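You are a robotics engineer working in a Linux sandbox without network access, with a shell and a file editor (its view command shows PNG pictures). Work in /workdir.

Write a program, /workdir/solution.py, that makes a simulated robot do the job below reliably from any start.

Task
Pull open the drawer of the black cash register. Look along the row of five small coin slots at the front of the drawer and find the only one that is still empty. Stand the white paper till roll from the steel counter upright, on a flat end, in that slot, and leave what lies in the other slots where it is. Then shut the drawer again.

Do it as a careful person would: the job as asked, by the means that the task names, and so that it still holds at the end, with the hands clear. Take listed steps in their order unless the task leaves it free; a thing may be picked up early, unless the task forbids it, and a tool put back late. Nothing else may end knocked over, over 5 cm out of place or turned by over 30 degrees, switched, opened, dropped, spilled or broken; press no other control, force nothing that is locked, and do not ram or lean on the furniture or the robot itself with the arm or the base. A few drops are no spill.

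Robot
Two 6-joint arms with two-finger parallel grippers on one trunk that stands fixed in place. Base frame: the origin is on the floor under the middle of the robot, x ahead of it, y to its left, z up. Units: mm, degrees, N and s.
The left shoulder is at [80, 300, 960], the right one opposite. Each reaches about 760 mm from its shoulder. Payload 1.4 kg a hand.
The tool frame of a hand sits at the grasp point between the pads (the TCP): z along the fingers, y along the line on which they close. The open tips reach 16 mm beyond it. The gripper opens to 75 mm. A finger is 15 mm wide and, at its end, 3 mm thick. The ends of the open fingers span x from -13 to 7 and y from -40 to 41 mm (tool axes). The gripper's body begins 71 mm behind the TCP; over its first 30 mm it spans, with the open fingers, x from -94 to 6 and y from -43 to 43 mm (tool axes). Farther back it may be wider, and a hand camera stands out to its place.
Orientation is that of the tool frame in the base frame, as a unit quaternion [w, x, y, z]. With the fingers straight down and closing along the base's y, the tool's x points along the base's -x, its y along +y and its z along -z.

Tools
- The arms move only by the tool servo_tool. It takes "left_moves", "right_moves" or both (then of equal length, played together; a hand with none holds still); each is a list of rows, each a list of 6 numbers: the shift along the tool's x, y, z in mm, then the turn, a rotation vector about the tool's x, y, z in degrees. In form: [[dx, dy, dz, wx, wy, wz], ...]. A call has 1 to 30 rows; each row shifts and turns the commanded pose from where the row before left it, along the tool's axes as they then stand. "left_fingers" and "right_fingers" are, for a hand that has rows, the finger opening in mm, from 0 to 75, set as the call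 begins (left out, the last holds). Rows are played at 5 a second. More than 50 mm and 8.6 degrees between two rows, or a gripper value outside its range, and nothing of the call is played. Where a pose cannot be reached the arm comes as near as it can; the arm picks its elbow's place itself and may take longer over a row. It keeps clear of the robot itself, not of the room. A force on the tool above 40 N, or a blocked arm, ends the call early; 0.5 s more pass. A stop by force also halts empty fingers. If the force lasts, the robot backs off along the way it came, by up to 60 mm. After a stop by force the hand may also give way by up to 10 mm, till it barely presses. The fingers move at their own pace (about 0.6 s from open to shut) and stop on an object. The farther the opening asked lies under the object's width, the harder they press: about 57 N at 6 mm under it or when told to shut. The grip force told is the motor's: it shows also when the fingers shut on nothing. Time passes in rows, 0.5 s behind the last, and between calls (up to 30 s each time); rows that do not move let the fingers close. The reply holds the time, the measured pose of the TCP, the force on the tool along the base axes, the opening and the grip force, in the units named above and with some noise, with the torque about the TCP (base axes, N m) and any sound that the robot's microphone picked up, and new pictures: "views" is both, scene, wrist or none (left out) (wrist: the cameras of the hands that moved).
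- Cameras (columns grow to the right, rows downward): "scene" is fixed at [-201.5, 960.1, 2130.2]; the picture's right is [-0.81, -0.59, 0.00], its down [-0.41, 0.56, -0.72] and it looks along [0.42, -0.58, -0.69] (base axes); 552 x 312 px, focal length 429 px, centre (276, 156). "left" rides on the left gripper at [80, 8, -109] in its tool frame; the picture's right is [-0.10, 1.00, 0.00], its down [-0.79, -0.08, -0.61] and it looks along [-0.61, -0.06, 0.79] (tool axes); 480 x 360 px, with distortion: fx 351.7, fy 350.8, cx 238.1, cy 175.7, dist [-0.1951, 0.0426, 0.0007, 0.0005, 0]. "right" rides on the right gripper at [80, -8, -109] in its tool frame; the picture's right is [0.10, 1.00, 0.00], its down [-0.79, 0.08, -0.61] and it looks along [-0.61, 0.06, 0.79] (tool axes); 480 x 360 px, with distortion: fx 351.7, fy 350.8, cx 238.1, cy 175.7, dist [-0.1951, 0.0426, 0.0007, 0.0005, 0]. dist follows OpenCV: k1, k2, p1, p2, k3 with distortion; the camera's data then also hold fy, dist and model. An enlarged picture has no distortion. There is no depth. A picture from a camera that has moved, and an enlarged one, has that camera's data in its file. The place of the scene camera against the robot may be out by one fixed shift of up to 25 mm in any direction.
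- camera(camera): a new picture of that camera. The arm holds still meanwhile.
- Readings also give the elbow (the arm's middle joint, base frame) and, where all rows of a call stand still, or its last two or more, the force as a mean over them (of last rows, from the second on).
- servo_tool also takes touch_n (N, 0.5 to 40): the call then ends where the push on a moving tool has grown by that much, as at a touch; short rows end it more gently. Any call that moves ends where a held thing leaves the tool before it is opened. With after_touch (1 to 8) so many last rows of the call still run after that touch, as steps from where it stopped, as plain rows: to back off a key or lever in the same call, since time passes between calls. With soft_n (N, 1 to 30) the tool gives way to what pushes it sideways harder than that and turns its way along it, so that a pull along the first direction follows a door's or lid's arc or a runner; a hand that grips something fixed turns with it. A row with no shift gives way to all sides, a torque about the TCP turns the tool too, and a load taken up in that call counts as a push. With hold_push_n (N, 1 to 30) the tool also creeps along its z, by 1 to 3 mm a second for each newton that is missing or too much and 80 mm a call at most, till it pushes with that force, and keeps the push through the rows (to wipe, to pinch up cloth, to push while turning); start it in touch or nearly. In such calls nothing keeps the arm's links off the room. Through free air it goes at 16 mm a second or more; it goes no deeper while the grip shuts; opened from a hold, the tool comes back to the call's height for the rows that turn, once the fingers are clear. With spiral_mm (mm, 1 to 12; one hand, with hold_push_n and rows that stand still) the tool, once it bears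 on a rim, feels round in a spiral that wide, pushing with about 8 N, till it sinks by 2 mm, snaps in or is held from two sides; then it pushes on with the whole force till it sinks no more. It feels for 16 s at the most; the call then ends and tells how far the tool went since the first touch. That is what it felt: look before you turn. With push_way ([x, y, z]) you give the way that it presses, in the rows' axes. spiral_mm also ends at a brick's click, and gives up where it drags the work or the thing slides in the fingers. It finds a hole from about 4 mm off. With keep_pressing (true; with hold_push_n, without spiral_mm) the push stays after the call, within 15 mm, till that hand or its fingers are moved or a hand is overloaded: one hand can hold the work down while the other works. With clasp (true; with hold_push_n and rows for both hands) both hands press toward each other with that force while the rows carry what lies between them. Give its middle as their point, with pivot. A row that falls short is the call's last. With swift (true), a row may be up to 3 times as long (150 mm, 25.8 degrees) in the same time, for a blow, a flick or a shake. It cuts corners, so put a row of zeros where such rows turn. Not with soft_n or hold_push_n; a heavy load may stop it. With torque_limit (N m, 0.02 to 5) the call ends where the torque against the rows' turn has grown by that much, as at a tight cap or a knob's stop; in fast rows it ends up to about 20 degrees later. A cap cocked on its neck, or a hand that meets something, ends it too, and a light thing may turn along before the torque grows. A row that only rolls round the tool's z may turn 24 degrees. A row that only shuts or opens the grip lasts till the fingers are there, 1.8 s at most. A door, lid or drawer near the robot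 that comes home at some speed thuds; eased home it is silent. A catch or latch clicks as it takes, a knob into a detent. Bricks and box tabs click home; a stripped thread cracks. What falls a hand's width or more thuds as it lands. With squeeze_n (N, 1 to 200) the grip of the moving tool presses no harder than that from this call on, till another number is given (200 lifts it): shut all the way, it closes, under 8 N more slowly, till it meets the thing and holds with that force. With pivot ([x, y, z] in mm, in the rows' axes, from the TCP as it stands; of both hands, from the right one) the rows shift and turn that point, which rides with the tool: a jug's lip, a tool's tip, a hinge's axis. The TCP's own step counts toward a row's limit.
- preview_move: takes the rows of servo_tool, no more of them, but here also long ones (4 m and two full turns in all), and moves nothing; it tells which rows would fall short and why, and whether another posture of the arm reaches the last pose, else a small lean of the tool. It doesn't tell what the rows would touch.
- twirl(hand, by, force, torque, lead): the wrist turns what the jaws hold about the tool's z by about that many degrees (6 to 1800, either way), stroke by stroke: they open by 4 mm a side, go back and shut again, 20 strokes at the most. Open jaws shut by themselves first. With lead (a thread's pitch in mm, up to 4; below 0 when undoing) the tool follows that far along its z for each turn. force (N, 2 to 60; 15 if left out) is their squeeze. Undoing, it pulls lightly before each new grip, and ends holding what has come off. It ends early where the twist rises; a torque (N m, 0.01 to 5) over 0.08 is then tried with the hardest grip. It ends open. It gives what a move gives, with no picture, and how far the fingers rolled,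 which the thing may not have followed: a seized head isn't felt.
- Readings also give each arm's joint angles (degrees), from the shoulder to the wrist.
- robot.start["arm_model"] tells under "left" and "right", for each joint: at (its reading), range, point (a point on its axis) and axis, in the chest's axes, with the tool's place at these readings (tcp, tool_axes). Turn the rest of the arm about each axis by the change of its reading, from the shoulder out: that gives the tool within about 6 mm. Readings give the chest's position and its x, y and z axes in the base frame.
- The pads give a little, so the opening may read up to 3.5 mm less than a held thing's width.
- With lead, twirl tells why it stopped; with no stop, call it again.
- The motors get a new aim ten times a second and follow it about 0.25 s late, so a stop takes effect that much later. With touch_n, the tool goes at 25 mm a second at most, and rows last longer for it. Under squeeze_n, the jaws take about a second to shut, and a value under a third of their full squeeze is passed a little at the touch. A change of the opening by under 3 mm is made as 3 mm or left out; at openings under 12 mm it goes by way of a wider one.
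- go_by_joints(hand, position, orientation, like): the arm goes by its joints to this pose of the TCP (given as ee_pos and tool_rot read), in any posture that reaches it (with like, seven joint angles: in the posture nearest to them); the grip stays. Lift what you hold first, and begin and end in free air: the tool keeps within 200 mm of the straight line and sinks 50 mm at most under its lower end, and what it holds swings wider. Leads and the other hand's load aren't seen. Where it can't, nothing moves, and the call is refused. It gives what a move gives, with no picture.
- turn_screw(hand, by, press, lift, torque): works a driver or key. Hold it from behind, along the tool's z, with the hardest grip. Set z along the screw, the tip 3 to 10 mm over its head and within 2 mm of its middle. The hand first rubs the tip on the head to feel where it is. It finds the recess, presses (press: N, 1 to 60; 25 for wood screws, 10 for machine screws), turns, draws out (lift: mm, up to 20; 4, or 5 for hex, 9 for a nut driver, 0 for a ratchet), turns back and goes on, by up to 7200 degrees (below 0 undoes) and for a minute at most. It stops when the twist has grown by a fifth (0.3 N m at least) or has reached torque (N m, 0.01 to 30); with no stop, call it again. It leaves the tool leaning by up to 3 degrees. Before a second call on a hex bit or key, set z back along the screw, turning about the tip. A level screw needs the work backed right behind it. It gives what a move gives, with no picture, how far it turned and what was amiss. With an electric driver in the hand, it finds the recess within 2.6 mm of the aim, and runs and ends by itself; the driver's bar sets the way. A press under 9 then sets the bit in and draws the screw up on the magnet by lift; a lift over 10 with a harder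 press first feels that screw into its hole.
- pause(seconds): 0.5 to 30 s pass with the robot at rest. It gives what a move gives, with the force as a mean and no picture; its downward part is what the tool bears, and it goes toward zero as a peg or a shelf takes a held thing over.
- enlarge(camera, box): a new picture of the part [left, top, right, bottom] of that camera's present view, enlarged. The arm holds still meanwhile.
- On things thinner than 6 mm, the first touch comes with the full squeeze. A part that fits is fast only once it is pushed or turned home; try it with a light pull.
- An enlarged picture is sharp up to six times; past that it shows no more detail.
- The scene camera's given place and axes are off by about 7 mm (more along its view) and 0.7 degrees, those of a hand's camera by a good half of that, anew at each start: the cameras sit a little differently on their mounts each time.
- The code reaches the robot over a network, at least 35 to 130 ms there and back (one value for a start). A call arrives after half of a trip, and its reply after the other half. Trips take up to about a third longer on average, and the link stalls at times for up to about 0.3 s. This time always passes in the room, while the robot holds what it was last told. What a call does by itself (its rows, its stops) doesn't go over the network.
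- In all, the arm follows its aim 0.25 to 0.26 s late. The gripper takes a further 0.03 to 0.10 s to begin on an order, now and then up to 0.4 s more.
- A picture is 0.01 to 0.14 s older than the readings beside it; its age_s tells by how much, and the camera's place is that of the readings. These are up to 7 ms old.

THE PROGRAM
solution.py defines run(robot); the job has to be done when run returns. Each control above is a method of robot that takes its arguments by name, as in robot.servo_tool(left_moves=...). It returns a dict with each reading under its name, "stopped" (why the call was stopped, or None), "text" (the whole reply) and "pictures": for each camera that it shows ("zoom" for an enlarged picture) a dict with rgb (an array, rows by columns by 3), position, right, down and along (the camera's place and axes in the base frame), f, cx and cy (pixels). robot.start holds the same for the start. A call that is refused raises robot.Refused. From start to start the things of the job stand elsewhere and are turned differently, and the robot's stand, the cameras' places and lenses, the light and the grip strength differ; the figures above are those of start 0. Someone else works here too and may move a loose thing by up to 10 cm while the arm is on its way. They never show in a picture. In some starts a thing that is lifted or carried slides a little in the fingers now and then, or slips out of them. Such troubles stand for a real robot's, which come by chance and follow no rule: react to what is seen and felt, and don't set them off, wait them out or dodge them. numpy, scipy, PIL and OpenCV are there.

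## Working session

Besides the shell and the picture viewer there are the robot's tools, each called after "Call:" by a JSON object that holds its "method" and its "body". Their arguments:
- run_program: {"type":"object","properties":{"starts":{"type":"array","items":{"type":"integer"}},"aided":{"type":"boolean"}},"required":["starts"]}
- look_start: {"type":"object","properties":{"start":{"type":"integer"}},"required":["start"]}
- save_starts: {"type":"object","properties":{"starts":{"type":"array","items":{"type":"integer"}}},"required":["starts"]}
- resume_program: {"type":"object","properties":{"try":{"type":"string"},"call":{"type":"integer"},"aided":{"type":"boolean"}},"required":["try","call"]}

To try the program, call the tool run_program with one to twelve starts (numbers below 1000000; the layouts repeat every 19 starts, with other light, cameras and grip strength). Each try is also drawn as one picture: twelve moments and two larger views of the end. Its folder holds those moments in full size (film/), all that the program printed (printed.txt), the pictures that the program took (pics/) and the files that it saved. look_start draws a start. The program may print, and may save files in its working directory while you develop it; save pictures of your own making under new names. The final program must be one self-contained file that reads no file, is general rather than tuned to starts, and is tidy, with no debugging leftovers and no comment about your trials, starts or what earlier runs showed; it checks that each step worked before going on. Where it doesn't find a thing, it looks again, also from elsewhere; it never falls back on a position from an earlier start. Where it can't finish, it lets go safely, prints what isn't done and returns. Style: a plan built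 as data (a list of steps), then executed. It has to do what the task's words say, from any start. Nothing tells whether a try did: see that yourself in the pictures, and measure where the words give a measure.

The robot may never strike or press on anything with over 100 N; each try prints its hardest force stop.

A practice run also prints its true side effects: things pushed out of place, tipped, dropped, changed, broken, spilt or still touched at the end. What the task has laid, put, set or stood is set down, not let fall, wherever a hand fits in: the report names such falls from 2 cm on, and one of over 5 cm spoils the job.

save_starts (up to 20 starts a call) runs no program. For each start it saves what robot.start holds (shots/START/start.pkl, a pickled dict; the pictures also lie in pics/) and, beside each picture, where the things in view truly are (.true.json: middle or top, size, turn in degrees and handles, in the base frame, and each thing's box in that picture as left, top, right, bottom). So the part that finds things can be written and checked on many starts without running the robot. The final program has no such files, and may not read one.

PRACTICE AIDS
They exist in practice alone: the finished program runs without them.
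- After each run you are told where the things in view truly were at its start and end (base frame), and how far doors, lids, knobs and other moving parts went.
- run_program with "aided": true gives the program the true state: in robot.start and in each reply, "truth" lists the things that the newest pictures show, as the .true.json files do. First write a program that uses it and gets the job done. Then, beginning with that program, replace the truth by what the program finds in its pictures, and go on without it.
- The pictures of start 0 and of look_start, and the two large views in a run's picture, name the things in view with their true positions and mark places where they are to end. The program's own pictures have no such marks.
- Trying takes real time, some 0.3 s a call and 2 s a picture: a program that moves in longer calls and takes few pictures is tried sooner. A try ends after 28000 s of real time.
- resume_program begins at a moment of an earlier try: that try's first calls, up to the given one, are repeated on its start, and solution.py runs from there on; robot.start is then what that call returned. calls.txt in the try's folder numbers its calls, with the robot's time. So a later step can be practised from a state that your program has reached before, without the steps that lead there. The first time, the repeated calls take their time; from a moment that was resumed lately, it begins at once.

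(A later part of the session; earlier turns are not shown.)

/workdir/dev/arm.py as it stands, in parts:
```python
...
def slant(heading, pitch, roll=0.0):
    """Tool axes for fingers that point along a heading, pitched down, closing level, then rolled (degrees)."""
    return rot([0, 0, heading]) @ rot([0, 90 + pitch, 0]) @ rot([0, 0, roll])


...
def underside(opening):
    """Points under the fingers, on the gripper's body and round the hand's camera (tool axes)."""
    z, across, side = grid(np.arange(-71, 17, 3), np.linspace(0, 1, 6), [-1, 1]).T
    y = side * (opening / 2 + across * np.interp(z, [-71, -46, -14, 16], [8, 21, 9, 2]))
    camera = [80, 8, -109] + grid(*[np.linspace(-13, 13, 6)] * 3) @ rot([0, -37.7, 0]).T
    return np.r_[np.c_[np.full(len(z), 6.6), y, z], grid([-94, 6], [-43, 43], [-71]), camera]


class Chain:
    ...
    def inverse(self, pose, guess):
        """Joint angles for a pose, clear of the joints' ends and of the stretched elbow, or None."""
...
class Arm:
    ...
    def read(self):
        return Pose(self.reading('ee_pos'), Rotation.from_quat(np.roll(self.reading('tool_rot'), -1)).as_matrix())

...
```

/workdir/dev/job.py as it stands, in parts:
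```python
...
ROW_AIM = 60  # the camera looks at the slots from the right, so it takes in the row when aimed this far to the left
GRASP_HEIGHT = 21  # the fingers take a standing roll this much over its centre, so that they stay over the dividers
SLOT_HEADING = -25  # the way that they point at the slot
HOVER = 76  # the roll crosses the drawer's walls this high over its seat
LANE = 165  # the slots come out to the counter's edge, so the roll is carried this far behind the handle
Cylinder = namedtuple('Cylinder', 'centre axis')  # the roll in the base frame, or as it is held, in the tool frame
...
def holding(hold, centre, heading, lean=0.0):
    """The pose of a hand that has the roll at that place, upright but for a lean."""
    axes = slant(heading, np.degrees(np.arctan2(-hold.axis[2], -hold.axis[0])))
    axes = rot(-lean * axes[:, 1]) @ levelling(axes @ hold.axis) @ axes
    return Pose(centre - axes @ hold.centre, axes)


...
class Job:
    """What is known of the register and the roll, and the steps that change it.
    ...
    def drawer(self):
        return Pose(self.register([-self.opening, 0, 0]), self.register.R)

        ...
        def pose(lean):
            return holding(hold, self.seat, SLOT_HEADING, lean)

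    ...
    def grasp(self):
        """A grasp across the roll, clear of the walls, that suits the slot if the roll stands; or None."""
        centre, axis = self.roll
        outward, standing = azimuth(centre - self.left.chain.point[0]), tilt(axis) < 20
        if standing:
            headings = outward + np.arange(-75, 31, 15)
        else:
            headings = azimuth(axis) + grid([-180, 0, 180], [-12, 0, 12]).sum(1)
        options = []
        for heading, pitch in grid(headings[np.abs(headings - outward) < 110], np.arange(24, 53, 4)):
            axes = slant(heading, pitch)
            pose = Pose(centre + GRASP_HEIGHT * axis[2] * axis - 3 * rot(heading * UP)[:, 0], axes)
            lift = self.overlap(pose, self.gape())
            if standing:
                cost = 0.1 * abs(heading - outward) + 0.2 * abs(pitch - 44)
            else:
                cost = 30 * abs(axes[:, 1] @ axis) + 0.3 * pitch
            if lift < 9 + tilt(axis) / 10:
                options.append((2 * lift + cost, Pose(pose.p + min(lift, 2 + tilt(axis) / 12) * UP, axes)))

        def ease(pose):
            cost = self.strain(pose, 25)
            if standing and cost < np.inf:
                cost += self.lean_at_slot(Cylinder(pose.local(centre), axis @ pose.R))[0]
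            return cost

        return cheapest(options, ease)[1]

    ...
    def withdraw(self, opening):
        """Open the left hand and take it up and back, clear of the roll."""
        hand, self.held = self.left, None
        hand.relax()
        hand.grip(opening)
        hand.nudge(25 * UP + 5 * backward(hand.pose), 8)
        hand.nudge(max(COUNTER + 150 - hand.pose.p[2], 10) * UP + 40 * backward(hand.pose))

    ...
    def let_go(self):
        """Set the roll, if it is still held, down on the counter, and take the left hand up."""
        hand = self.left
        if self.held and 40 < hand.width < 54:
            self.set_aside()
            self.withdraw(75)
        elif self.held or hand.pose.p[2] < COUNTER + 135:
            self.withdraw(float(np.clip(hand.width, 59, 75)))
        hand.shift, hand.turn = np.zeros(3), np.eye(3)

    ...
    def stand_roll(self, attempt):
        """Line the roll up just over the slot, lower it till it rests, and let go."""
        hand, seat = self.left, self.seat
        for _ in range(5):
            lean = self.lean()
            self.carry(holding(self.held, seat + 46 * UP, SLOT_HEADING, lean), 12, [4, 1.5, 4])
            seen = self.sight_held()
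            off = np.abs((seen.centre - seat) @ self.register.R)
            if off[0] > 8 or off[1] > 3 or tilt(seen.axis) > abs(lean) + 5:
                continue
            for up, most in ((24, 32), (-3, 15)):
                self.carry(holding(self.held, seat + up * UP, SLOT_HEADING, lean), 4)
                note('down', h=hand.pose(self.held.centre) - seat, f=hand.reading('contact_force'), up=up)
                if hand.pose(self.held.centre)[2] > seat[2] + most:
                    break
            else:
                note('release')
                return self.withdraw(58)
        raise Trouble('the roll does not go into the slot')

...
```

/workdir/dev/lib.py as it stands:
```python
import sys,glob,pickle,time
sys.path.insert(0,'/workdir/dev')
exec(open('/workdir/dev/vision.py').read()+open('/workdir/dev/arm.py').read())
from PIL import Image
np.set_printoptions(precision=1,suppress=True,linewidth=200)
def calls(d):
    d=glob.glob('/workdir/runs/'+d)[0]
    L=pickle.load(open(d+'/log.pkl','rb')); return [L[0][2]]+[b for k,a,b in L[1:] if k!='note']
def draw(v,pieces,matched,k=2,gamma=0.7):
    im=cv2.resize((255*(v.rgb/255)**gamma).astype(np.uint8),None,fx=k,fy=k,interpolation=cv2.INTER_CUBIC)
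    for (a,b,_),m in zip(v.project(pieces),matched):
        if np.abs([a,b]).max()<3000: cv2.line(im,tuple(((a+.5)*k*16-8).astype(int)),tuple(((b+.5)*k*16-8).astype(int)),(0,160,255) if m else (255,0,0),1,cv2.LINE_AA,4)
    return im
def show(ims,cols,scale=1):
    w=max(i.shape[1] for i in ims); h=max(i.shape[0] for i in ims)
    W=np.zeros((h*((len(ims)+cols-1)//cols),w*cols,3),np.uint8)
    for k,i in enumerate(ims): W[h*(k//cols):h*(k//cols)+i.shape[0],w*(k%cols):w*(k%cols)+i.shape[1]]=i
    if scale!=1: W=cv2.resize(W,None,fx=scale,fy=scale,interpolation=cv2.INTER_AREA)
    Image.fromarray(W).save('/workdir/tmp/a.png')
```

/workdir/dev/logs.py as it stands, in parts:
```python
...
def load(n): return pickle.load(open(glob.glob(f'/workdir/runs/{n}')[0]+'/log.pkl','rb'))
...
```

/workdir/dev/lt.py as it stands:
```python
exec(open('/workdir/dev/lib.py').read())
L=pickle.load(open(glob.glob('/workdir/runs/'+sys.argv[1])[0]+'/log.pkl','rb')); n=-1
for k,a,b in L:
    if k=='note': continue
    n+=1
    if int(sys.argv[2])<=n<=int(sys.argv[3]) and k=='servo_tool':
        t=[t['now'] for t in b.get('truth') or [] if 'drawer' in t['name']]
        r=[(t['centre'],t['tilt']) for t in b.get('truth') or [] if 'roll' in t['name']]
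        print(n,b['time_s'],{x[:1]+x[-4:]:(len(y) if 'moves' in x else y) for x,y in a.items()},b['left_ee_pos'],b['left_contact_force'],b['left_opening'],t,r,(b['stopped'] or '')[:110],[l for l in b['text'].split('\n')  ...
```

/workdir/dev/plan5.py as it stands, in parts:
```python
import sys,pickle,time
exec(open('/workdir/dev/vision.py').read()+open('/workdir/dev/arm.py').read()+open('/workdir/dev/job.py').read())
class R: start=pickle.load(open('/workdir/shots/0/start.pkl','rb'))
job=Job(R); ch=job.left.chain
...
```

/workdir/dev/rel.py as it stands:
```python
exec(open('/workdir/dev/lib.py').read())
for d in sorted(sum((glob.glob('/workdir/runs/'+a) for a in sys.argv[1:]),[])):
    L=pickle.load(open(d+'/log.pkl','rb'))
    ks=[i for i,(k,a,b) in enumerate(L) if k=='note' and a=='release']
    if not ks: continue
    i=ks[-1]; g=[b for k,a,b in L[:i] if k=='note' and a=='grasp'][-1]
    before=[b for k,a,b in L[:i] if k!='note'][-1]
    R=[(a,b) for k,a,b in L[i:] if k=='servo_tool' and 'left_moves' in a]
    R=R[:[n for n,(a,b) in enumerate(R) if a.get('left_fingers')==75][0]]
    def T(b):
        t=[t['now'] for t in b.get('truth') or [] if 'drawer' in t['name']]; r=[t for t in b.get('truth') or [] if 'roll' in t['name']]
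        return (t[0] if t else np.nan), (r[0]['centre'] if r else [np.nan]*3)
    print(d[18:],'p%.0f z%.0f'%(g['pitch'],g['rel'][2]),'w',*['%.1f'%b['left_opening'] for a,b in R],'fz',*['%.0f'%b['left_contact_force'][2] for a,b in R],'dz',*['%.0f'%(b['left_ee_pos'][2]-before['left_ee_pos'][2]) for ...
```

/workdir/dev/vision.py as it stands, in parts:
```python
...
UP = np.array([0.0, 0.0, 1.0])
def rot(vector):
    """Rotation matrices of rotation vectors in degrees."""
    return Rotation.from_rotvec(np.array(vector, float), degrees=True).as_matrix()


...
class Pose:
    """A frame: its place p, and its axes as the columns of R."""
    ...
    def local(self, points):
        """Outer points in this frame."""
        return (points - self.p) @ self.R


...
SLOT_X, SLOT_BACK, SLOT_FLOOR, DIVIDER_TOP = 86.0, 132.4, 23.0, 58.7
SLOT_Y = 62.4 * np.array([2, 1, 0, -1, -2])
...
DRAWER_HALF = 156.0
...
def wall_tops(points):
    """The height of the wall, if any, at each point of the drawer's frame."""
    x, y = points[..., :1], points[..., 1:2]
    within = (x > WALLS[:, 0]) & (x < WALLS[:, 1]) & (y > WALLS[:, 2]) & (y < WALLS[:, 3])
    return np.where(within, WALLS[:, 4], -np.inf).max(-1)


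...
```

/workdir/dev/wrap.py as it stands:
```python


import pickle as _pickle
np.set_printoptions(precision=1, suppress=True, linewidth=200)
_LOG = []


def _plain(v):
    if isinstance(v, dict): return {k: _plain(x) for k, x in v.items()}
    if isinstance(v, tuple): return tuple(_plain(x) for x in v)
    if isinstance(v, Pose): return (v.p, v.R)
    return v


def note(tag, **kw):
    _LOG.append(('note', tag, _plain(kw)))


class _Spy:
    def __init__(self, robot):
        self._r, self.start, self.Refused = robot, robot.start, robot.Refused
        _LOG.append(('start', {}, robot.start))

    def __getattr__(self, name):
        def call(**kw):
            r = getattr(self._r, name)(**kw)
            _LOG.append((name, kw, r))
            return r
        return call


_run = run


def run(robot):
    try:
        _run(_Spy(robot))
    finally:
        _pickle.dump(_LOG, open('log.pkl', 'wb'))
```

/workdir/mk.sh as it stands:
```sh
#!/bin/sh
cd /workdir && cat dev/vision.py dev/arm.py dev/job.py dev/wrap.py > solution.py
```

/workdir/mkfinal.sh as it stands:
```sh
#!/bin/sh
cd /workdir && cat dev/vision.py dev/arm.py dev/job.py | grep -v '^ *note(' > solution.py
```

```bash
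cd /workdir && cat > dev/room.py <<'E'
import sys,pickle,time
exec(open('/workdir/dev/vision.py').read()+open('/workdir/dev/arm.py').read()+open('/workdir/dev/job.py').read())
class R: start=pickle.load(open('/workdir/shots/0/start.pkl','rb'))
job=Job(R); ch=job.left.chain
job.register=Pose([706,-100,900],np.eye(3)); job.opening=288; job.slot=SLOT_Y[1]
def hold(p,h):
    g=Pose([-3,0,h],slant(0,p)); return Cylinder(g.local(np.zeros(3)),UP@g.R)
def room(pose):
    # widest opening at which the parts of the fingers under the divider tops span less than the slot; side margins at 58; clearance over other walls
    def span(o):
        P=job.drawer.local(pose(underside(o))); P=P[P[:,2]<DIVIDER_TOP]
        return (P[:,1].min()-job.slot,P[:,1].max()-job.slot) if len(P) else (0,0)
    w=max([o for o in range(40,76) if np.ptp(span(o))<59]+[0])
    P=job.drawer.local(pose(underside(60))); T=wall_tops(P); m=T>60
    return '%d[%.0f,%.0f]c%.0f'%(w,*span(58),(P[m,2]-T[m]).min())
for p,h in ((44,21),(44,18),(44,24),(36,21),(32,21),(32,18)):
    print('p',p,'h',h,*['%d: %s'%(hd,room(holding(hold(p,h),job.seat,hd))) for hd in (-25,-35,-40,-45,-50,-60)],sep=' | ')
for reg in ([656,-50],[656,-150],[706,-100],[706,-150],[756,-50],[756,-100],[756,-150]):
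    job.register=Pose([*reg,900],np.eye(3)); o=[]
    for hd in (-25,-40,-45,-50):
        for p in (44,36):
            qs=[ch.inverse(holding(hold(p,21),c,hd),ch.at) for c in (job.seat,job.seat+HOVER*UP,job.drawer([LANE,DRAWER_HALF+75,60]),job.drawer([LANE-15,DRAWER_HALF+45,124]))]
            o.append('%d/%d:'%(hd,p)+','.join('-' if q is None else '%d'%q[2] for q in qs))
    print(reg,*o)
print(ch.range.T)
job.register=Pose([706,-100,900],np.eye(3))
for hd in (-25,-45): print(ch.inverse(holding(hold(44,21),job.seat,hd),ch.at).round(),ch.inverse(holding(hold(44,21),job.drawer([LANE,DRAWER_HALF+75,60]),hd),ch.at).round())
E
python3 dev/room.py
```

```text
p | 44 | h | 21 | -25: 57[-30,30]c6 | -35: 63[-28,27]c2 | -40: 67[-26,25]c2 | -45: 73[-25,23]c0 | -50: 75[-23,21]c0 | -60: 75[-19,17]c-2
p | 44 | h | 18 | -25: 54[-30,33]c3 | -35: 59[-28,30]c-1 | -40: 62[-26,29]c-1 | -45: 68[-25,27]c-3 | -50: 74[-23,25]c-3 | -60: 75[-19,21]c-5
p | 44 | h | 24 | -25: 59[-30,28]c9 | -35: 65[-28,25]c5 | -40: 70[-26,23]c5 | -45: 75[-25,21]c3 | -50: 75[-23,19]c3 | -60: 75[-19,14]c1
p | 36 | h | 21 | -25: 0[-31,83]c1 | -35: 0[-29,104]c-1 | -40: 0[-28,113]c-3 | -45: 0[-26,121]c-3 | -50: 0[-25,129]c-5 | -60: 0[-21,141]c-5
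p | 32 | h | 21 | -25: 0[-31,83]c-1 | -35: 0[-29,104]c-3 | -40: 0[-28,113]c-4 | -45: 0[-27,121]c-4 | -50: 0[-25,129]c-6 | -60: 0[-22,141]c-6
p | 32 | h | 18 | -25: 0[-31,83]c-4 | -35: 0[-29,104]c-6 | -40: 0[-28,113]c-7 | -45: 0[-27,122]c-7 | -50: 0[-25,129]c-9 | -60: 0[-22,141]c-9
[656, -50] -25/44:96,79,94,82 -25/36:107,92,105,94 -40/44:97,80,90,78 -40/36:107,93,100,91 -45/44:96,79,88,76 -45/36:107,92,98,88 -50/44:95,78,85,73 -50/36:106,91,95,86
[656, -150] -25/44:72,50,85,69 -25/36:85,69,97,84 -40/44:76,55,83,68 -40/36:89,73,95,83 -45/44:76,56,82,67 -45/36:89,73,93,81 -50/44:76,55,79,65 -50/36:89,73,91,79
[706, -100] -25/44:73,51,75,60 -25/36:86,70,88,76 -40/44:74,53,70,55 -40/36:87,71,84,72 -45/44:73,52,68,52 -45/36:87,71,81,70 -50/44:72,51,64,48 -50/36:86,69,78,67
[706, -150] -25/44:57,-,68,49 -25/36:73,54,83,69 -40/44:60,29,65,46 -40/36:76,58,80,66 -45/44:60,28,63,43 -45/36:76,58,77,64 -50/44:59,26,60,39 -50/36:75,57,75,62
[756, -50] -25/44:68,44,58,40 -25/36:82,65,74,63 -40/44:67,43,49,26 -40/36:82,65,67,55 -45/44:66,40,43,- -45/36:80,63,62,50 -50/44:64,37,36,- -50/36:78,61,57,44
[756, -100] -25/44:54,-,52,26 -25/36:72,52,70,57 -40/44:55,-,45,- -40/36:72,53,64,50 -45/44:54,-,39,- -45/36:71,51,61,46 -50/44:52,-,32,- -50/36:70,49,56,40
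[756, -150] -25/44:28,-,43,- -25/36:56,-,64,47 -40/44:33,-,35,- -40/36:59,31,59,41 -45/44:32,-,28,- -45/36:58,29,56,37 -50/44:29,-,-,- -50/36:57,26,51,29
[[-148.  -88.    2.  -88.    2. -118.]
 [ 173.  118.  175.   88.  178.  118.]]
[ 39.  33.  73.  28. 100.  10.] [16. 30. 75. 29. 84. -6.]
[36. 33. 74. 28. 83. -7.] [ 13.  34.  68.  36.  67. -24.]
```

```bash
cd /workdir && cp dev/job.py dev/job_040.py && python3 - <<'E'
def rep(s,a,b):
    assert s.count(a)==1,(s.count(a),a)
    return s.replace(a,b)
j=open('dev/job.py').read()
j=rep(j,"""GRASP_HEIGHT = 21  # the fingers take a standing roll this much over its centre, so that they stay over the dividers
SLOT_HEADING = -25  # the way that they point at the slot
""","""GRASP_HEIGHT = 23  # the fingers take a standing roll this much over its centre, so that only their tips enter the slot
SLOT_HEADING, RELEASE = -35, 56  # pointing this far askew to the dividers, they have room to open this wide
""")
j=rep(j,"- 3 * rot(heading * UP)[:, 0]","- 5 * rot(heading * UP)[:, 0]")
j=rep(j,"self.withdraw(58)","self.withdraw(RELEASE)")
j=rep(j,"self.withdraw(float(np.clip(hand.width, 59, 75)))","self.withdraw(float(np.clip(hand.width, RELEASE, 75)))")
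open('dev/job.py','w').write(j)
E
./mk.sh
```

```text
(no output)
```

Call:
{"method": "run_program", "body": {"starts": [0,3,4,13,14,16,17,2000,2009,77777], "aided": true}}

```text
start 0: the program ran to its end; ended at 136 s after 63 calls; force stops 0; side effects: none; picture: runs/045_start0/film.png
truly, at the start (base frame, mm): cash register cash drawer middle [875.0, -50.0, 936.0], slid to 0.0 (shut 0.0, open 300.0); till roll middle [551.0, 361.0, 925.0], turned 143.0 degrees
truly, at the end (base frame, mm): cash register cash drawer middle [875.0, -50.0, 936.0], slid to -0.0 (shut 0.0, open 300.0); till roll middle [797.0, 14.0, 948.0], turned 101.0 degrees; cash register cash key middle [827.0, -169.0, 1054.0], slid to -0.0 (shut 0.0, open 2.0); beer token middle [775.0, -50.0, 926.0], turned 0.0 degrees; cash register five key middle [873.0, -49.0, 1068.0], slid to -0.0 (shut 0.0, open 2.0); beer token middle [775.0, 75.0, 926.0], turned 0.0 degrees; cash register void key middle [896.0, -169.0, 1076.0], slid to -0.0 (shut 0.0, open 2.0)
truly, parts that move: cash register cash drawer slides from 0 (shut) to 300 (open) mm: 0 at the start, 0 to 286.5 on the way, -0 at the end; cash register cash key slides from 0 (shut) to 2 (open) mm: -0 at the start, -0 to -0 on the way, -0 at the end; cash register one key slides from 0 (shut) to 2 (open) mm: -0 at the start, -0 to -0 on the way, -0 at the end; cash register five key slides from 0 (shut) to 2 (open) mm: -0 at the start, -0 to -0 on the way, -0 at the end; cash register void key slides from 0 (shut) to 2 (open) mm: -0 at the start, -0 to -0 on the way, -0 at the end
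The roll stands in the empty slot and the drawer is shut.

start 3: the program ran to its end; ended at 141 s after 66 calls; force stops 0; side effects: none; picture: runs/045_start3/film.png
truly, at the start (base frame, mm): cash register cash drawer middle [875.0, -150.0, 936.0], slid to 0.0 (shut 0.0, open 300.0); till roll middle [666.0, 126.0, 925.0], turned -39.0 degrees
truly, at the end (base frame, mm): cash register cash drawer middle [875.0, -150.0, 936.0], slid to 0.0 (shut 0.0, open 300.0); till roll middle [795.0, -85.0, 948.0], turned -56.0 degrees; cash register one key middle [850.0, -125.0, 1061.0], slid to -0.0 (shut 0.0, open 2.0); beer token middle [805.0, -150.0, 926.0], turned 0.0 degrees; cash register five key middle [873.0, -149.0, 1068.0], slid to -0.0 (shut 0.0, open 2.0); beer token middle [805.0, -25.0, 926.0], turned 0.0 degrees; cash register cash key middle [827.0, -269.0, 1054.0], slid to -0.0 (shut 0.0, open 2.0); cash register void key middle [896.0, -269.0, 1076.0], slid to -0.0 (shut 0.0, open 2.0)
truly, parts that move: cash register cash drawer slides from 0 (shut) to 300 (open) mm: 0 at the start, 0 to 289.9 on the way, 0 at the end; cash register cash key slides from 0 (shut) to 2 (open) mm: -0 at the start, -0 to -0 on the way, -0 at the end; cash register one key slides from 0 (shut) to 2 (open) mm: -0 at the start, -0 to -0 on the way, -0 at the end; cash register five key slides from 0 (shut) to 2 (open) mm: -0 at the start, -0 to -0 on the way, -0 at the end; cash register void key slides from 0 (shut) to 2 (open) mm: -0 at the start, -0 to -0 on the way, -0 at the end
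The roll stands in the empty slot and the drawer is shut.

start 4: the program ran to its end; ended at 141 s after 65 calls; force stops 0; side effects: none; picture: runs/045_start4/film.png
truly, at the start (base frame, mm): cash register cash drawer middle [925.0, -50.0, 936.0], slid to 0.0 (shut 0.0, open 300.0); till roll middle [642.0, 190.0, 925.0], turned -19.0 degrees
truly, at the end (base frame, mm): cash register cash drawer middle [925.0, -50.0, 936.0], slid to -0.0 (shut 0.0, open 300.0); till roll middle [846.0, 15.0, 948.0], turned -58.0 degrees; cash register cash key middle [877.0, -169.0, 1054.0], slid to -0.0 (shut 0.0, open 2.0); cash register one key middle [900.0, -25.0, 1061.0], slid to -0.0 (shut 0.0, open 2.0); cash register five key middle [923.0, -49.0, 1068.0], slid to -0.0 (shut 0.0, open 2.0); beer token middle [864.0, -50.0, 926.0], turned 0.0 degrees; cash register void key middle [946.0, -169.0, 1076.0], slid to -0.0 (shut 0.0, open 2.0); beer token middle [864.0, 75.0, 926.0], turned 0.0 degrees
truly, parts that move: cash register cash drawer slides from 0 (shut) to 300 (open) mm: 0 at the start, 0 to 288.7 on the way, -0 at the end; cash register cash key slides from 0 (shut) to 2 (open) mm: -0 at the start, -0 to -0 on the way, -0 at the end; cash register one key slides from 0 (shut) to 2 (open) mm: -0 at the start, -0 to -0 on the way, -0 at the end; cash register five key slides from 0 (shut) to 2 (open) mm: -0 at the start, -0 to -0 on the way, -0 at the end; cash register void key slides from 0 (shut) to 2 (open) mm: -0 at the start, -0 to -0 on the way, -0 at the end
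The roll stands in the empty slot and the drawer is shut.

start 13: the program ran to its end; ended at 137 s after 64 calls; force stops 0; side effects: none; picture: runs/045_start13/film.png
truly, at the start (base frame, mm): cash register cash drawer middle [825.0, -150.0, 936.0], slid to 0.0 (shut 0.0, open 300.0); till roll middle [478.0, 211.0, 925.0], turned 126.0 degrees; cash register cash key middle [777.0, -269.0, 1054.0], slid to -0.0 (shut 0.0, open 2.0)
truly, at the end (base frame, mm): cash register cash drawer middle [825.0, -150.0, 936.0], slid to 0.0 (shut 0.0, open 300.0); till roll middle [744.0, -85.0, 948.0], turned 103.0 degrees; cash register one key middle [800.0, -125.0, 1061.0], slid to -0.0 (shut 0.0, open 2.0); beer token middle [742.0, -150.0, 926.0], turned 0.0 degrees; cash register five key middle [823.0, -149.0, 1068.0], slid to -0.0 (shut 0.0, open 2.0); beer token middle [742.0, -25.0, 926.0], turned 0.0 degrees; cash register cash key middle [777.0, -269.0, 1054.0], slid to -0.0 (shut 0.0, open 2.0); cash register void key middle [846.0, -269.0, 1076.0], slid to -0.0 (shut 0.0, open 2.0)
truly, parts that move: cash register cash drawer slides from 0 (shut) to 300 (open) mm: 0 at the start, 0 to 287.2 on the way, 0 at the end; cash register cash key slides from 0 (shut) to 2 (open) mm: -0 at the start, -0 to -0 on the way, -0 at the end; cash register one key slides from 0 (shut) to 2 (open) mm: -0 at the start, -0 to -0 on the way, -0 at the end; cash register void key slides from 0 (shut) to 2 (open) mm: -0 at the start, -0 to -0 on the way, -0 at the end; cash register five key slides from 0 (shut) to 2 (open) mm: -0 at the start, -0 to -0 on the way, -0 at the end
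The roll stands in the empty slot and the drawer is shut.

start 14: the program ran to its end; ended at 137 s after 62 calls; force stops 0; side effects: none; picture: runs/045_start14/film.png
truly, at the start (base frame, mm): cash register cash drawer middle [875.0, -100.0, 936.0], slid to 0.0 (shut 0.0, open 300.0); till roll middle [569.0, 320.0, 925.0], turned 4.0 degrees
truly, at the end (base frame, mm): cash register cash drawer middle [875.0, -100.0, 936.0], slid to -0.0 (shut 0.0, open 300.0); till roll middle [793.0, -38.0, 948.0], turned -29.0 degrees; beer token middle [769.0, -100.0, 926.0], turned 0.0 degrees; cash register one key middle [850.0, -75.0, 1061.0], slid to -0.0 (shut 0.0, open 2.0); cash register cash key middle [827.0, -219.0, 1054.0], slid to -0.0 (shut 0.0, open 2.0); cash register five key middle [873.0, -99.0, 1068.0], slid to -0.0 (shut 0.0, open 2.0); beer token middle [769.0, 25.0, 926.0], turned 0.0 degrees; cash register void key middle [896.0, -219.0, 1076.0], slid to -0.0 (shut 0.0, open 2.0)
truly, parts that move: cash register cash drawer slides from 0 (shut) to 300 (open) mm: 0 at the start, 0 to 287.1 on the way, -0 at the end; cash register cash key slides from 0 (shut) to 2 (open) mm: -0 at the start, -0 to -0 on the way, -0 at the end; cash register one key slides from 0 (shut) to 2 (open) mm: -0 at the start, -0 to -0 on the way, -0 at the end; cash register five key slides from 0 (shut) to 2 (open) mm: -0 at the start, -0 to -0 on the way, -0 at the end; cash register void key slides from 0 (shut) to 2 (open) mm: -0 at the start, -0 to -0 on the way, -0 at the end
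The roll stands in the empty slot and the drawer is shut.

start 16: the program ran to its end; ended at 143 s after 69 calls; force stops 0; side effects: none; picture: runs/045_start16/film.png
truly, at the start (base frame, mm): cash register cash drawer middle [875.0, -100.0, 936.0], slid to 0.0 (shut 0.0, open 300.0); till roll middle [640.0, 258.0, 925.0], turned 4.0 degrees
truly, at the end (base frame, mm): cash register cash drawer middle [875.0, -100.0, 936.0], slid to 0.0 (shut 0.0, open 300.0); till roll middle [797.0, -38.0, 948.0], turned -27.0 degrees; cash register one key middle [850.0, -75.0, 1061.0], slid to -0.0 (shut 0.0, open 2.0); beer token middle [793.0, -100.0, 926.0], turned 0.0 degrees; cash register cash key middle [827.0, -219.0, 1054.0], slid to -0.0 (shut 0.0, open 2.0); cash register five key middle [873.0, -99.0, 1068.0], slid to -0.0 (shut 0.0, open 2.0); beer token middle [793.0, 25.0, 926.0], turned 0.0 degrees; cash register void key middle [896.0, -219.0, 1076.0], slid to -0.0 (shut 0.0, open 2.0)
truly, parts that move: cash register cash drawer slides from 0 (shut) to 300 (open) mm: 0 at the start, 0 to 288.1 on the way, 0 at the end; cash register cash key slides from 0 (shut) to 2 (open) mm: -0 at the start, -0 to -0 on the way, -0 at the end; cash register one key slides from 0 (shut) to 2 (open) mm: -0 at the start, -0 to -0 on the way, -0 at the end; cash register five key slides from 0 (shut) to 2 (open) mm: -0 at the start, -0 to -0 on the way, -0 at the end; cash register void key slides from 0 (shut) to 2 (open) mm: -0 at the start, -0 to -0 on the way, -0 at the end
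The roll stands in the empty slot and the drawer is shut.

start 17: the program ran to its end; ended at 137 s after 64 calls; force stops 0; side effects: none; picture: runs/045_start17/film.png
truly, at the start (base frame, mm): cash register cash drawer middle [925.0, -100.0, 936.0], slid to 0.0 (shut 0.0, open 300.0); till roll middle [569.0, 252.0, 925.0], turned -3.0 degrees
truly, at the end (base frame, mm): cash register cash drawer middle [925.0, -100.0, 936.0], slid to 0.1 (shut 0.0, open 300.0); till roll middle [845.0, -41.0, 948.0], turned -34.0 degrees; cash register one key middle [900.0, -75.0, 1061.0], slid to -0.0 (shut 0.0, open 2.0); beer token middle [842.0, -100.0, 926.0], turned 0.0 degrees; cash register cash key middle [877.0, -219.0, 1054.0], slid to -0.0 (shut 0.0, open 2.0); cash register five key middle [923.0, -99.0, 1068.0], slid to -0.0 (shut 0.0, open 2.0); beer token middle [842.0, 25.0, 926.0], turned 0.0 degrees; cash register void key middle [946.0, -219.0, 1076.0], slid to -0.0 (shut 0.0, open 2.0)
truly, parts that move: cash register cash drawer slides from 0 (shut) to 300 (open) mm: 0 at the start, 0 to 286.3 on the way, 0.1 at the end; cash register cash key slides from 0 (shut) to 2 (open) mm: -0 at the start, -0 to -0 on the way, -0 at the end; cash register one key slides from 0 (shut) to 2 (open) mm: -0 at the start, -0 to -0 on the way, -0 at the end; cash register five key slides from 0 (shut) to 2 (open) mm: -0 at the start, -0 to -0 on the way, -0 at the end; cash register void key slides from 0 (shut) to 2 (open) mm: -0 at the start, -0 to -0 on the way, -0 at the end
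The roll stands in the empty slot and the drawer is shut.

start 2000: the program ran to its end; ended at 134 s after 63 calls; force stops 0; side effects: none; picture: runs/045_start2000/film.png
truly, at the start (base frame, mm): cash register cash drawer middle [825.0, -100.0, 936.0], slid to 0.0 (shut 0.0, open 300.0); till roll middle [526.0, 261.0, 925.0], turned 49.0 degrees
truly, at the end (base frame, mm): cash register cash drawer middle [825.0, -100.0, 936.0], slid to -0.0 (shut 0.0, open 300.0); till roll middle [745.0, -39.0, 948.0], turned 20.0 degrees; cash register one key middle [800.0, -75.0, 1061.0], slid to -0.0 (shut 0.0, open 2.0); cash register five key middle [823.0, -99.0, 1068.0], slid to -0.0 (shut 0.0, open 2.0); cash register cash key middle [777.0, -219.0, 1054.0], slid to -0.0 (shut 0.0, open 2.0); beer token middle [761.0, -100.0, 926.0], turned 0.0 degrees; beer token middle [761.0, 25.0, 926.0], turned 0.0 degrees; cash register void key middle [846.0, -219.0, 1076.0], slid to -0.0 (shut 0.0, open 2.0)
truly, parts that move: cash register cash drawer slides from 0 (shut) to 300 (open) mm: 0 at the start, 0 to 287.6 on the way, -0 at the end; cash register cash key slides from 0 (shut) to 2 (open) mm: -0 at the start, -0 to -0 on the way, -0 at the end; cash register void key slides from 0 (shut) to 2 (open) mm: -0 at the start, -0 to -0 on the way, -0 at the end; cash register one key slides from 0 (shut) to 2 (open) mm: -0 at the start, -0 to -0 on the way, -0 at the end; cash register five key slides from 0 (shut) to 2 (open) mm: -0 at the start, -0 to -0 on the way, -0 at the end
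The roll stands in the empty slot and the drawer is shut.

start 2009: the program ran to its end; ended at 169 s after 83 calls; force stops 0; side effects: none; picture: runs/045_start2009/film.png
truly, at the start (base frame, mm): cash register cash drawer middle [875.0, -100.0, 936.0], slid to 0.0 (shut 0.0, open 300.0); till roll middle [569.0, 320.0, 925.0], turned 4.0 degrees
truly, at the end (base frame, mm): cash register cash drawer middle [875.0, -100.0, 936.0], slid to -0.0 (shut 0.0, open 300.0); till roll middle [794.0, -37.0, 948.0], turned -40.0 degrees; beer token middle [769.0, -100.0, 926.0], turned 0.0 degrees; cash register one key middle [850.0, -75.0, 1061.0], slid to -0.0 (shut 0.0, open 2.0); cash register cash key middle [827.0, -219.0, 1054.0], slid to -0.0 (shut 0.0, open 2.0); cash register five key middle [873.0, -99.0, 1068.0], slid to -0.0 (shut 0.0, open 2.0); beer token middle [769.0, 25.0, 926.0], turned 0.0 degrees; cash register void key middle [896.0, -219.0, 1076.0], slid to -0.0 (shut 0.0, open 2.0)
truly, parts that move: cash register cash drawer slides from 0 (shut) to 300 (open) mm: 0 at the start, 0 to 287.4 on the way, -0 at the end; cash register cash key slides from 0 (shut) to 2 (open) mm: -0 at the start, -0 to -0 on the way, -0 at the end; cash register one key slides from 0 (shut) to 2 (open) mm: -0 at the start, -0 to -0 on the way, -0 at the end; cash register five key slides from 0 (shut) to 2 (open) mm: -0 at the start, -0 to -0 on the way, -0 at the end; cash register void key slides from 0 (shut) to 2 (open) mm: -0 at the start, -0 to -0 on the way, -0 at the end
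bring the roll over the slot: the roll slipped out of the fingers
The roll stands in the empty slot and the drawer is shut.

start 77777: the program ran to its end; ended at 135 s after 65 calls; force stops 0; side effects: none; picture: runs/045_start77777/film.png
truly, at the start (base frame, mm): cash register cash drawer middle [825.0, -50.0, 936.0], slid to 0.0 (shut 0.0, open 300.0); till roll middle [556.0, 355.0, 925.0], turned 123.0 degrees
truly, at the end (base frame, mm): cash register cash drawer middle [825.0, -50.0, 936.0], slid to 0.0 (shut 0.0, open 300.0); till roll middle [743.0, 13.0, 948.0], turned 79.0 degrees; beer token middle [720.0, -50.0, 926.0], turned 0.0 degrees; cash register cash key middle [777.0, -169.0, 1054.0], slid to -0.0 (shut 0.0, open 2.0); cash register one key middle [800.0, -25.0, 1061.0], slid to -0.0 (shut 0.0, open 2.0); cash register five key middle [823.0, -49.0, 1068.0], slid to -0.0 (shut 0.0, open 2.0); beer token middle [720.0, 75.0, 926.0], turned 0.0 degrees; cash register void key middle [846.0, -169.0, 1076.0], slid to -0.0 (shut 0.0, open 2.0)
truly, parts that move: cash register cash drawer slides from 0 (shut) to 300 (open) mm: 0 at the start, 0 to 289.8 on the way, 0 at the end; cash register cash key slides from 0 (shut) to 2 (open) mm: -0 at the start, -0 to -0 on the way, -0 at the end; cash register void key slides from 0 (shut) to 2 (open) mm: -0 at the start, -0 to -0 on the way, -0 at the end; cash register one key slides from 0 (shut) to 2 (open) mm: -0 at the start, -0 to -0 on the way, -0 at the end; cash register five key slides from 0 (shut) to 2 (open) mm: -0 at the start, -0 to -0 on the way, -0 at the end
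The roll stands in the empty slot and the drawer is shut.
```

```bash
cd /workdir && R=$(ls runs | tail -1 | cut -c1-3); echo $R; python3 dev/sum.py "$R*"; python3 dev/rel.py "$R*"
```

```text
045
start0 T1,61 G28,66 C43/125 p44,h7,z24 o(13,-2,-0|3) o(-1,-1,-1|1) D-3>-0,f3 R0,1 F(5,0,0|0.71,1.00) G28,65 S14c0
start13 T0,59 G28,63 C60/170 p44,h-12,z25 o(-0,-6,-4|0) o(-2,-2,-0|1) D-3>-1,f1 R1,1 F(2,2,-2|0.96,0.50) G28,65 S14c-0
start14 T1,60 G28,64 C44/108 p44,h2,z23 o(6,1,-3|1) o(0,0,-0|1) D-3>-1,f0 R0,1 F(0,-1,-1|0.75,0.88) G28,65 S14c-0
start16 T1,60 G28,65 C46/154 p44,h-4,z23 o(-7,-2,-3|1) o(-1,-2,0|1) D-3>-1,f2 R0,1 F(5,-1,-1|0.87,0.88) G28,65 S14c-0
start17 T2,60 G28,66 C46/140 p36,h-5,z22 o(-20,-3,-3|1) o(1,1,-1|0) D-3>2,f1 R5,1 F(2,-3,-1|0.78,1.00) G28,64 S14c-1
start2000 T1,61 G28,63 C47/125 p44,h-5,z23 o(-11,8,-4|2) o(-1,-2,-0|1) D-3>-0,f2 R1,2 F(4,-1,-3|0.78,0.50) G28,65 S14c0
start2009 T1,59 G28,63 C46/123 p44,h2,z24 
   !![36] bring the roll over the slot: the roll slipped out of the fingers
   p44,h-7,z21 o(5,0,-3|3) o(-2,-2,-1|1) D-3>-1,f2 R0,1 F(2,0,-2|0.88,0.50) G28,65 S14c-0
start3 T3,61 G28,64 C56/145 p32,h-16,z28 o(-20,-5,-4|2) o(-0,1,-0|3) D-3>-2,f2 R1,1 F(2,2,-1|0.87,1.00) G28,65 S14c-1
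start4 T-0,60 G28,66 C38/126 p44,h-11,z26 o(-4,-1,-1|5) o(-0,-1,-0|2) D-3>0,f1 R0,1 F(3,2,1|0.91,1.00) G28,64 S14c0
start77777 T2,59 G28,64 C56/129 p44,h6,z23 o(-4,12,-2|4) o(-1,-1,-1|1) D-3>-1,f1 R0,0 F(0,0,-2|0.79,0.50) G28,64 S14c0
start0 p44 z24 w 49.0 56.0 56.0 56.0 fz -1 0 -2 -1 dz 1 1 30 78 drawer -0.3 t6.8
start13 p44 z25 w 49.0 56.0 56.0 56.0 fz -3 1 -1 -0 dz 0 0 29 76 drawer -0.5 t6.9
start14 p44 z23 w 48.8 55.9 55.9 55.9 fz -0 -1 -3 1 dz 1 2 32 78 drawer -0.2 t6.9
start16 p44 z23 w 48.8 55.9 55.9 55.9 fz 0 -0 -3 0 dz 1 1 30 80 drawer -0.1 t6.5
start17 p36 z22 w 48.8 55.9 55.9 55.9 fz -0 -1 -2 3 dz 0 2 28 78 drawer +0.6 t6.6
start2000 p44 z23 w 48.6 55.5 55.5 55.5 fz -0 0 -2 -2 dz 1 1 31 82 drawer -0.2 t6.9
start2009 p44 z21 w 49.0 53.8 55.9 55.9 fz 0 2 -1 -2 dz 0 1 27 86 drawer +0.0 t6.4
start3 p32 z28 w 45.7 55.6 55.6 55.6 fz -1 -2 -3 -0 dz 0 1 28 79 drawer +0.0 t6.7
start4 p44 z26 w 45.7 55.8 55.8 55.8 fz -2 -0 -3 2 dz 0 3 30 77 drawer +0.0 t6.9
start77777 p44 z23 w 46.1 55.4 55.9 55.9 fz -1 -1 -2 -1 dz 1 1 33 82 drawer -0.1 t6.5
```

```bash
cd /workdir && python3 dev/lt.py '045_start17' 42 50 | cut -c1-200; python3 dev/lt.py '036_start17' 43 49 | cut -c1-200; python3 dev/notes.py -oobserved,down,lean '045_start17' | cut -c1-220
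```

```text
42 88.1 {'loves': 4} [557.9, -36.3, 1013.4] [-3.5, 1.8, -3.3] 48.8 [285.7] [([557.0, -40.0, 998.0], 1)]  []
43 89.5 {'loves': 4} [558.8, -34.6, 1009.5] [2.5, -1.1, 0.8] 48.8 [285.7] [([558.0, -39.0, 994.0], 0)]  []
44 90.3 {'roves': 1, 'views': 'wrist'} [558.8, -34.6, 1009.5] [2.5, -1.5, 0.7] 48.8 [285.7] [([558.0, -39.0, 994.0], 0)]  []
46 93.1 {'loves': 9} [556.2, -33.9, 990.0] [5.5, -3.3, 0.3] 48.8 [285.7] [([555.0, -38.0, 975.0], 1)]  []
47 95.8 {'loves': 10} [558.9, -35.2, 967.2] [-2.3, 1.4, 1.2] 48.8 [285.7] [([558.0, -40.0, 953.0], 1)]  []
48 96.8 {'loves': 2} [559.4, -34.6, 967.5] [1.3, -0.7, -0.3] 48.8 [285.7] [([558.0, -40.0, 953.0], 1)]  []
49 98.3 {'loves': 4, 'lgers': 56} [560.8, -34.7, 968.9] [1.5, -0.4, -1.1] 55.9 [286.3] [([559.0, -41.0, 948.0], 0)]  []
50 100.4 {'loves': 7} [558.1, -32.6, 995.6] [1.1, 0.2, -2.0] 55.9 [286.3] [([559.0, -41.0, 948.0], 0)]  []
43 90.9 {'loves': 4} [560.1, -34.5, 1006.4] [2.3, -1.7, 1.0] 49.0 [285.9] [([557.0, -37.0, 992.0], 1)]  []
44 91.7 {'roves': 1, 'views': 'wrist'} [560.0, -34.5, 1006.1] [0.2, 1.1, 0.6] 49.0 [285.9] [([557.0, -37.0, 992.0], 1)]  []
46 94.6 {'loves': 9} [559.0, -35.3, 988.6] [2.9, -2.7, -0.5] 49.0 [285.9] [([555.0, -40.0, 974.0], 1)]  []
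47 97.4 {'loves': 11} [562.4, -34.0, 963.9] [-0.9, 0.0, 1.6] 49.0 [285.9] [([559.0, -39.0, 950.0], 1)]  []
48 98.2 {'roves': 1, 'views': 'wrist'} [562.4, -34.0, 963.8] [-1.0, -0.5, 1.3] 49.0 [285.9] [([559.0, -39.0, 950.0], 1)]  []
49 99.2 {'loves': 2} [562.7, -35.1, 965.1] [0.8, -0.2, 0.2] 49.0 [285.9] [([559.0, -39.0, 951.0], 1)]  []
== 045_start17
  [35] lean lean=0 
  [40] observed c=[-19.7  -2.7  74.3] d=[-20.   -2.7  -3.3] a=[ 0.9  0.8 57.3] m=(0.96,0.12,0.69) {'dr': 285.7, 'roll': ([538.0, -41.0, 1024.0], 1)}
  [40] lean lean=0 
  [45] observed c=[ 1.2 -0.5 44.2] d=[ 0.7  0.8 -1.1] a=[ 0.3  0.2 57.3] m=(1.00,0.38,0.68) {'dr': 285.7, 'roll': ([558.0, -39.0, 994.0], 0)}
  [46] down h=[-1.4  0.3 24.7] f=[ 5.5 -3.3  0.3] up=24 
  [47] down h=[ 1.6 -1.3  2. ] f=[-2.3  1.4  1.2] up=-3 
  [54] observed c=[ 1.8 -2.9 -0.9] a=[-0.6 -0.9 57.3] m=(0.78,1.00,0.69) {'dr': 286.3, 'roll': ([559.0, -41.0, 948.0], 0)}
```

```bash
cd /workdir && ./mkfinal.sh && awk 'length>120{print FNR": "$0}' solution.py; grep -nE 'note\(|pickle|open\(|truth' solution.py; cp solution.py dev/final_046.py; diff dev/final_039.py solution.py
```

```text
657,658c657,658
< GRASP_HEIGHT = 21  # the fingers take a standing roll this much over its centre, so that they stay over the dividers
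< SLOT_HEADING = -25  # the way that they point at the slot
---
> GRASP_HEIGHT = 23  # the fingers take a standing roll this much over its centre, so that only their tips enter the slot
> SLOT_HEADING, RELEASE = -35, 56  # pointing this far askew to the dividers, they have room to open this wide
935c935
<             pose = Pose(centre + GRASP_HEIGHT * axis[2] * axis - 3 * rot(heading * UP)[:, 0], axes)
---
>             pose = Pose(centre + GRASP_HEIGHT * axis[2] * axis - 5 * rot(heading * UP)[:, 0], axes)
1036c1036
<             self.withdraw(float(np.clip(hand.width, 59, 75)))
---
>             self.withdraw(float(np.clip(hand.width, RELEASE, 75)))
1138c1138
<                 return self.withdraw(58)
---
>                 return self.withdraw(RELEASE)
```

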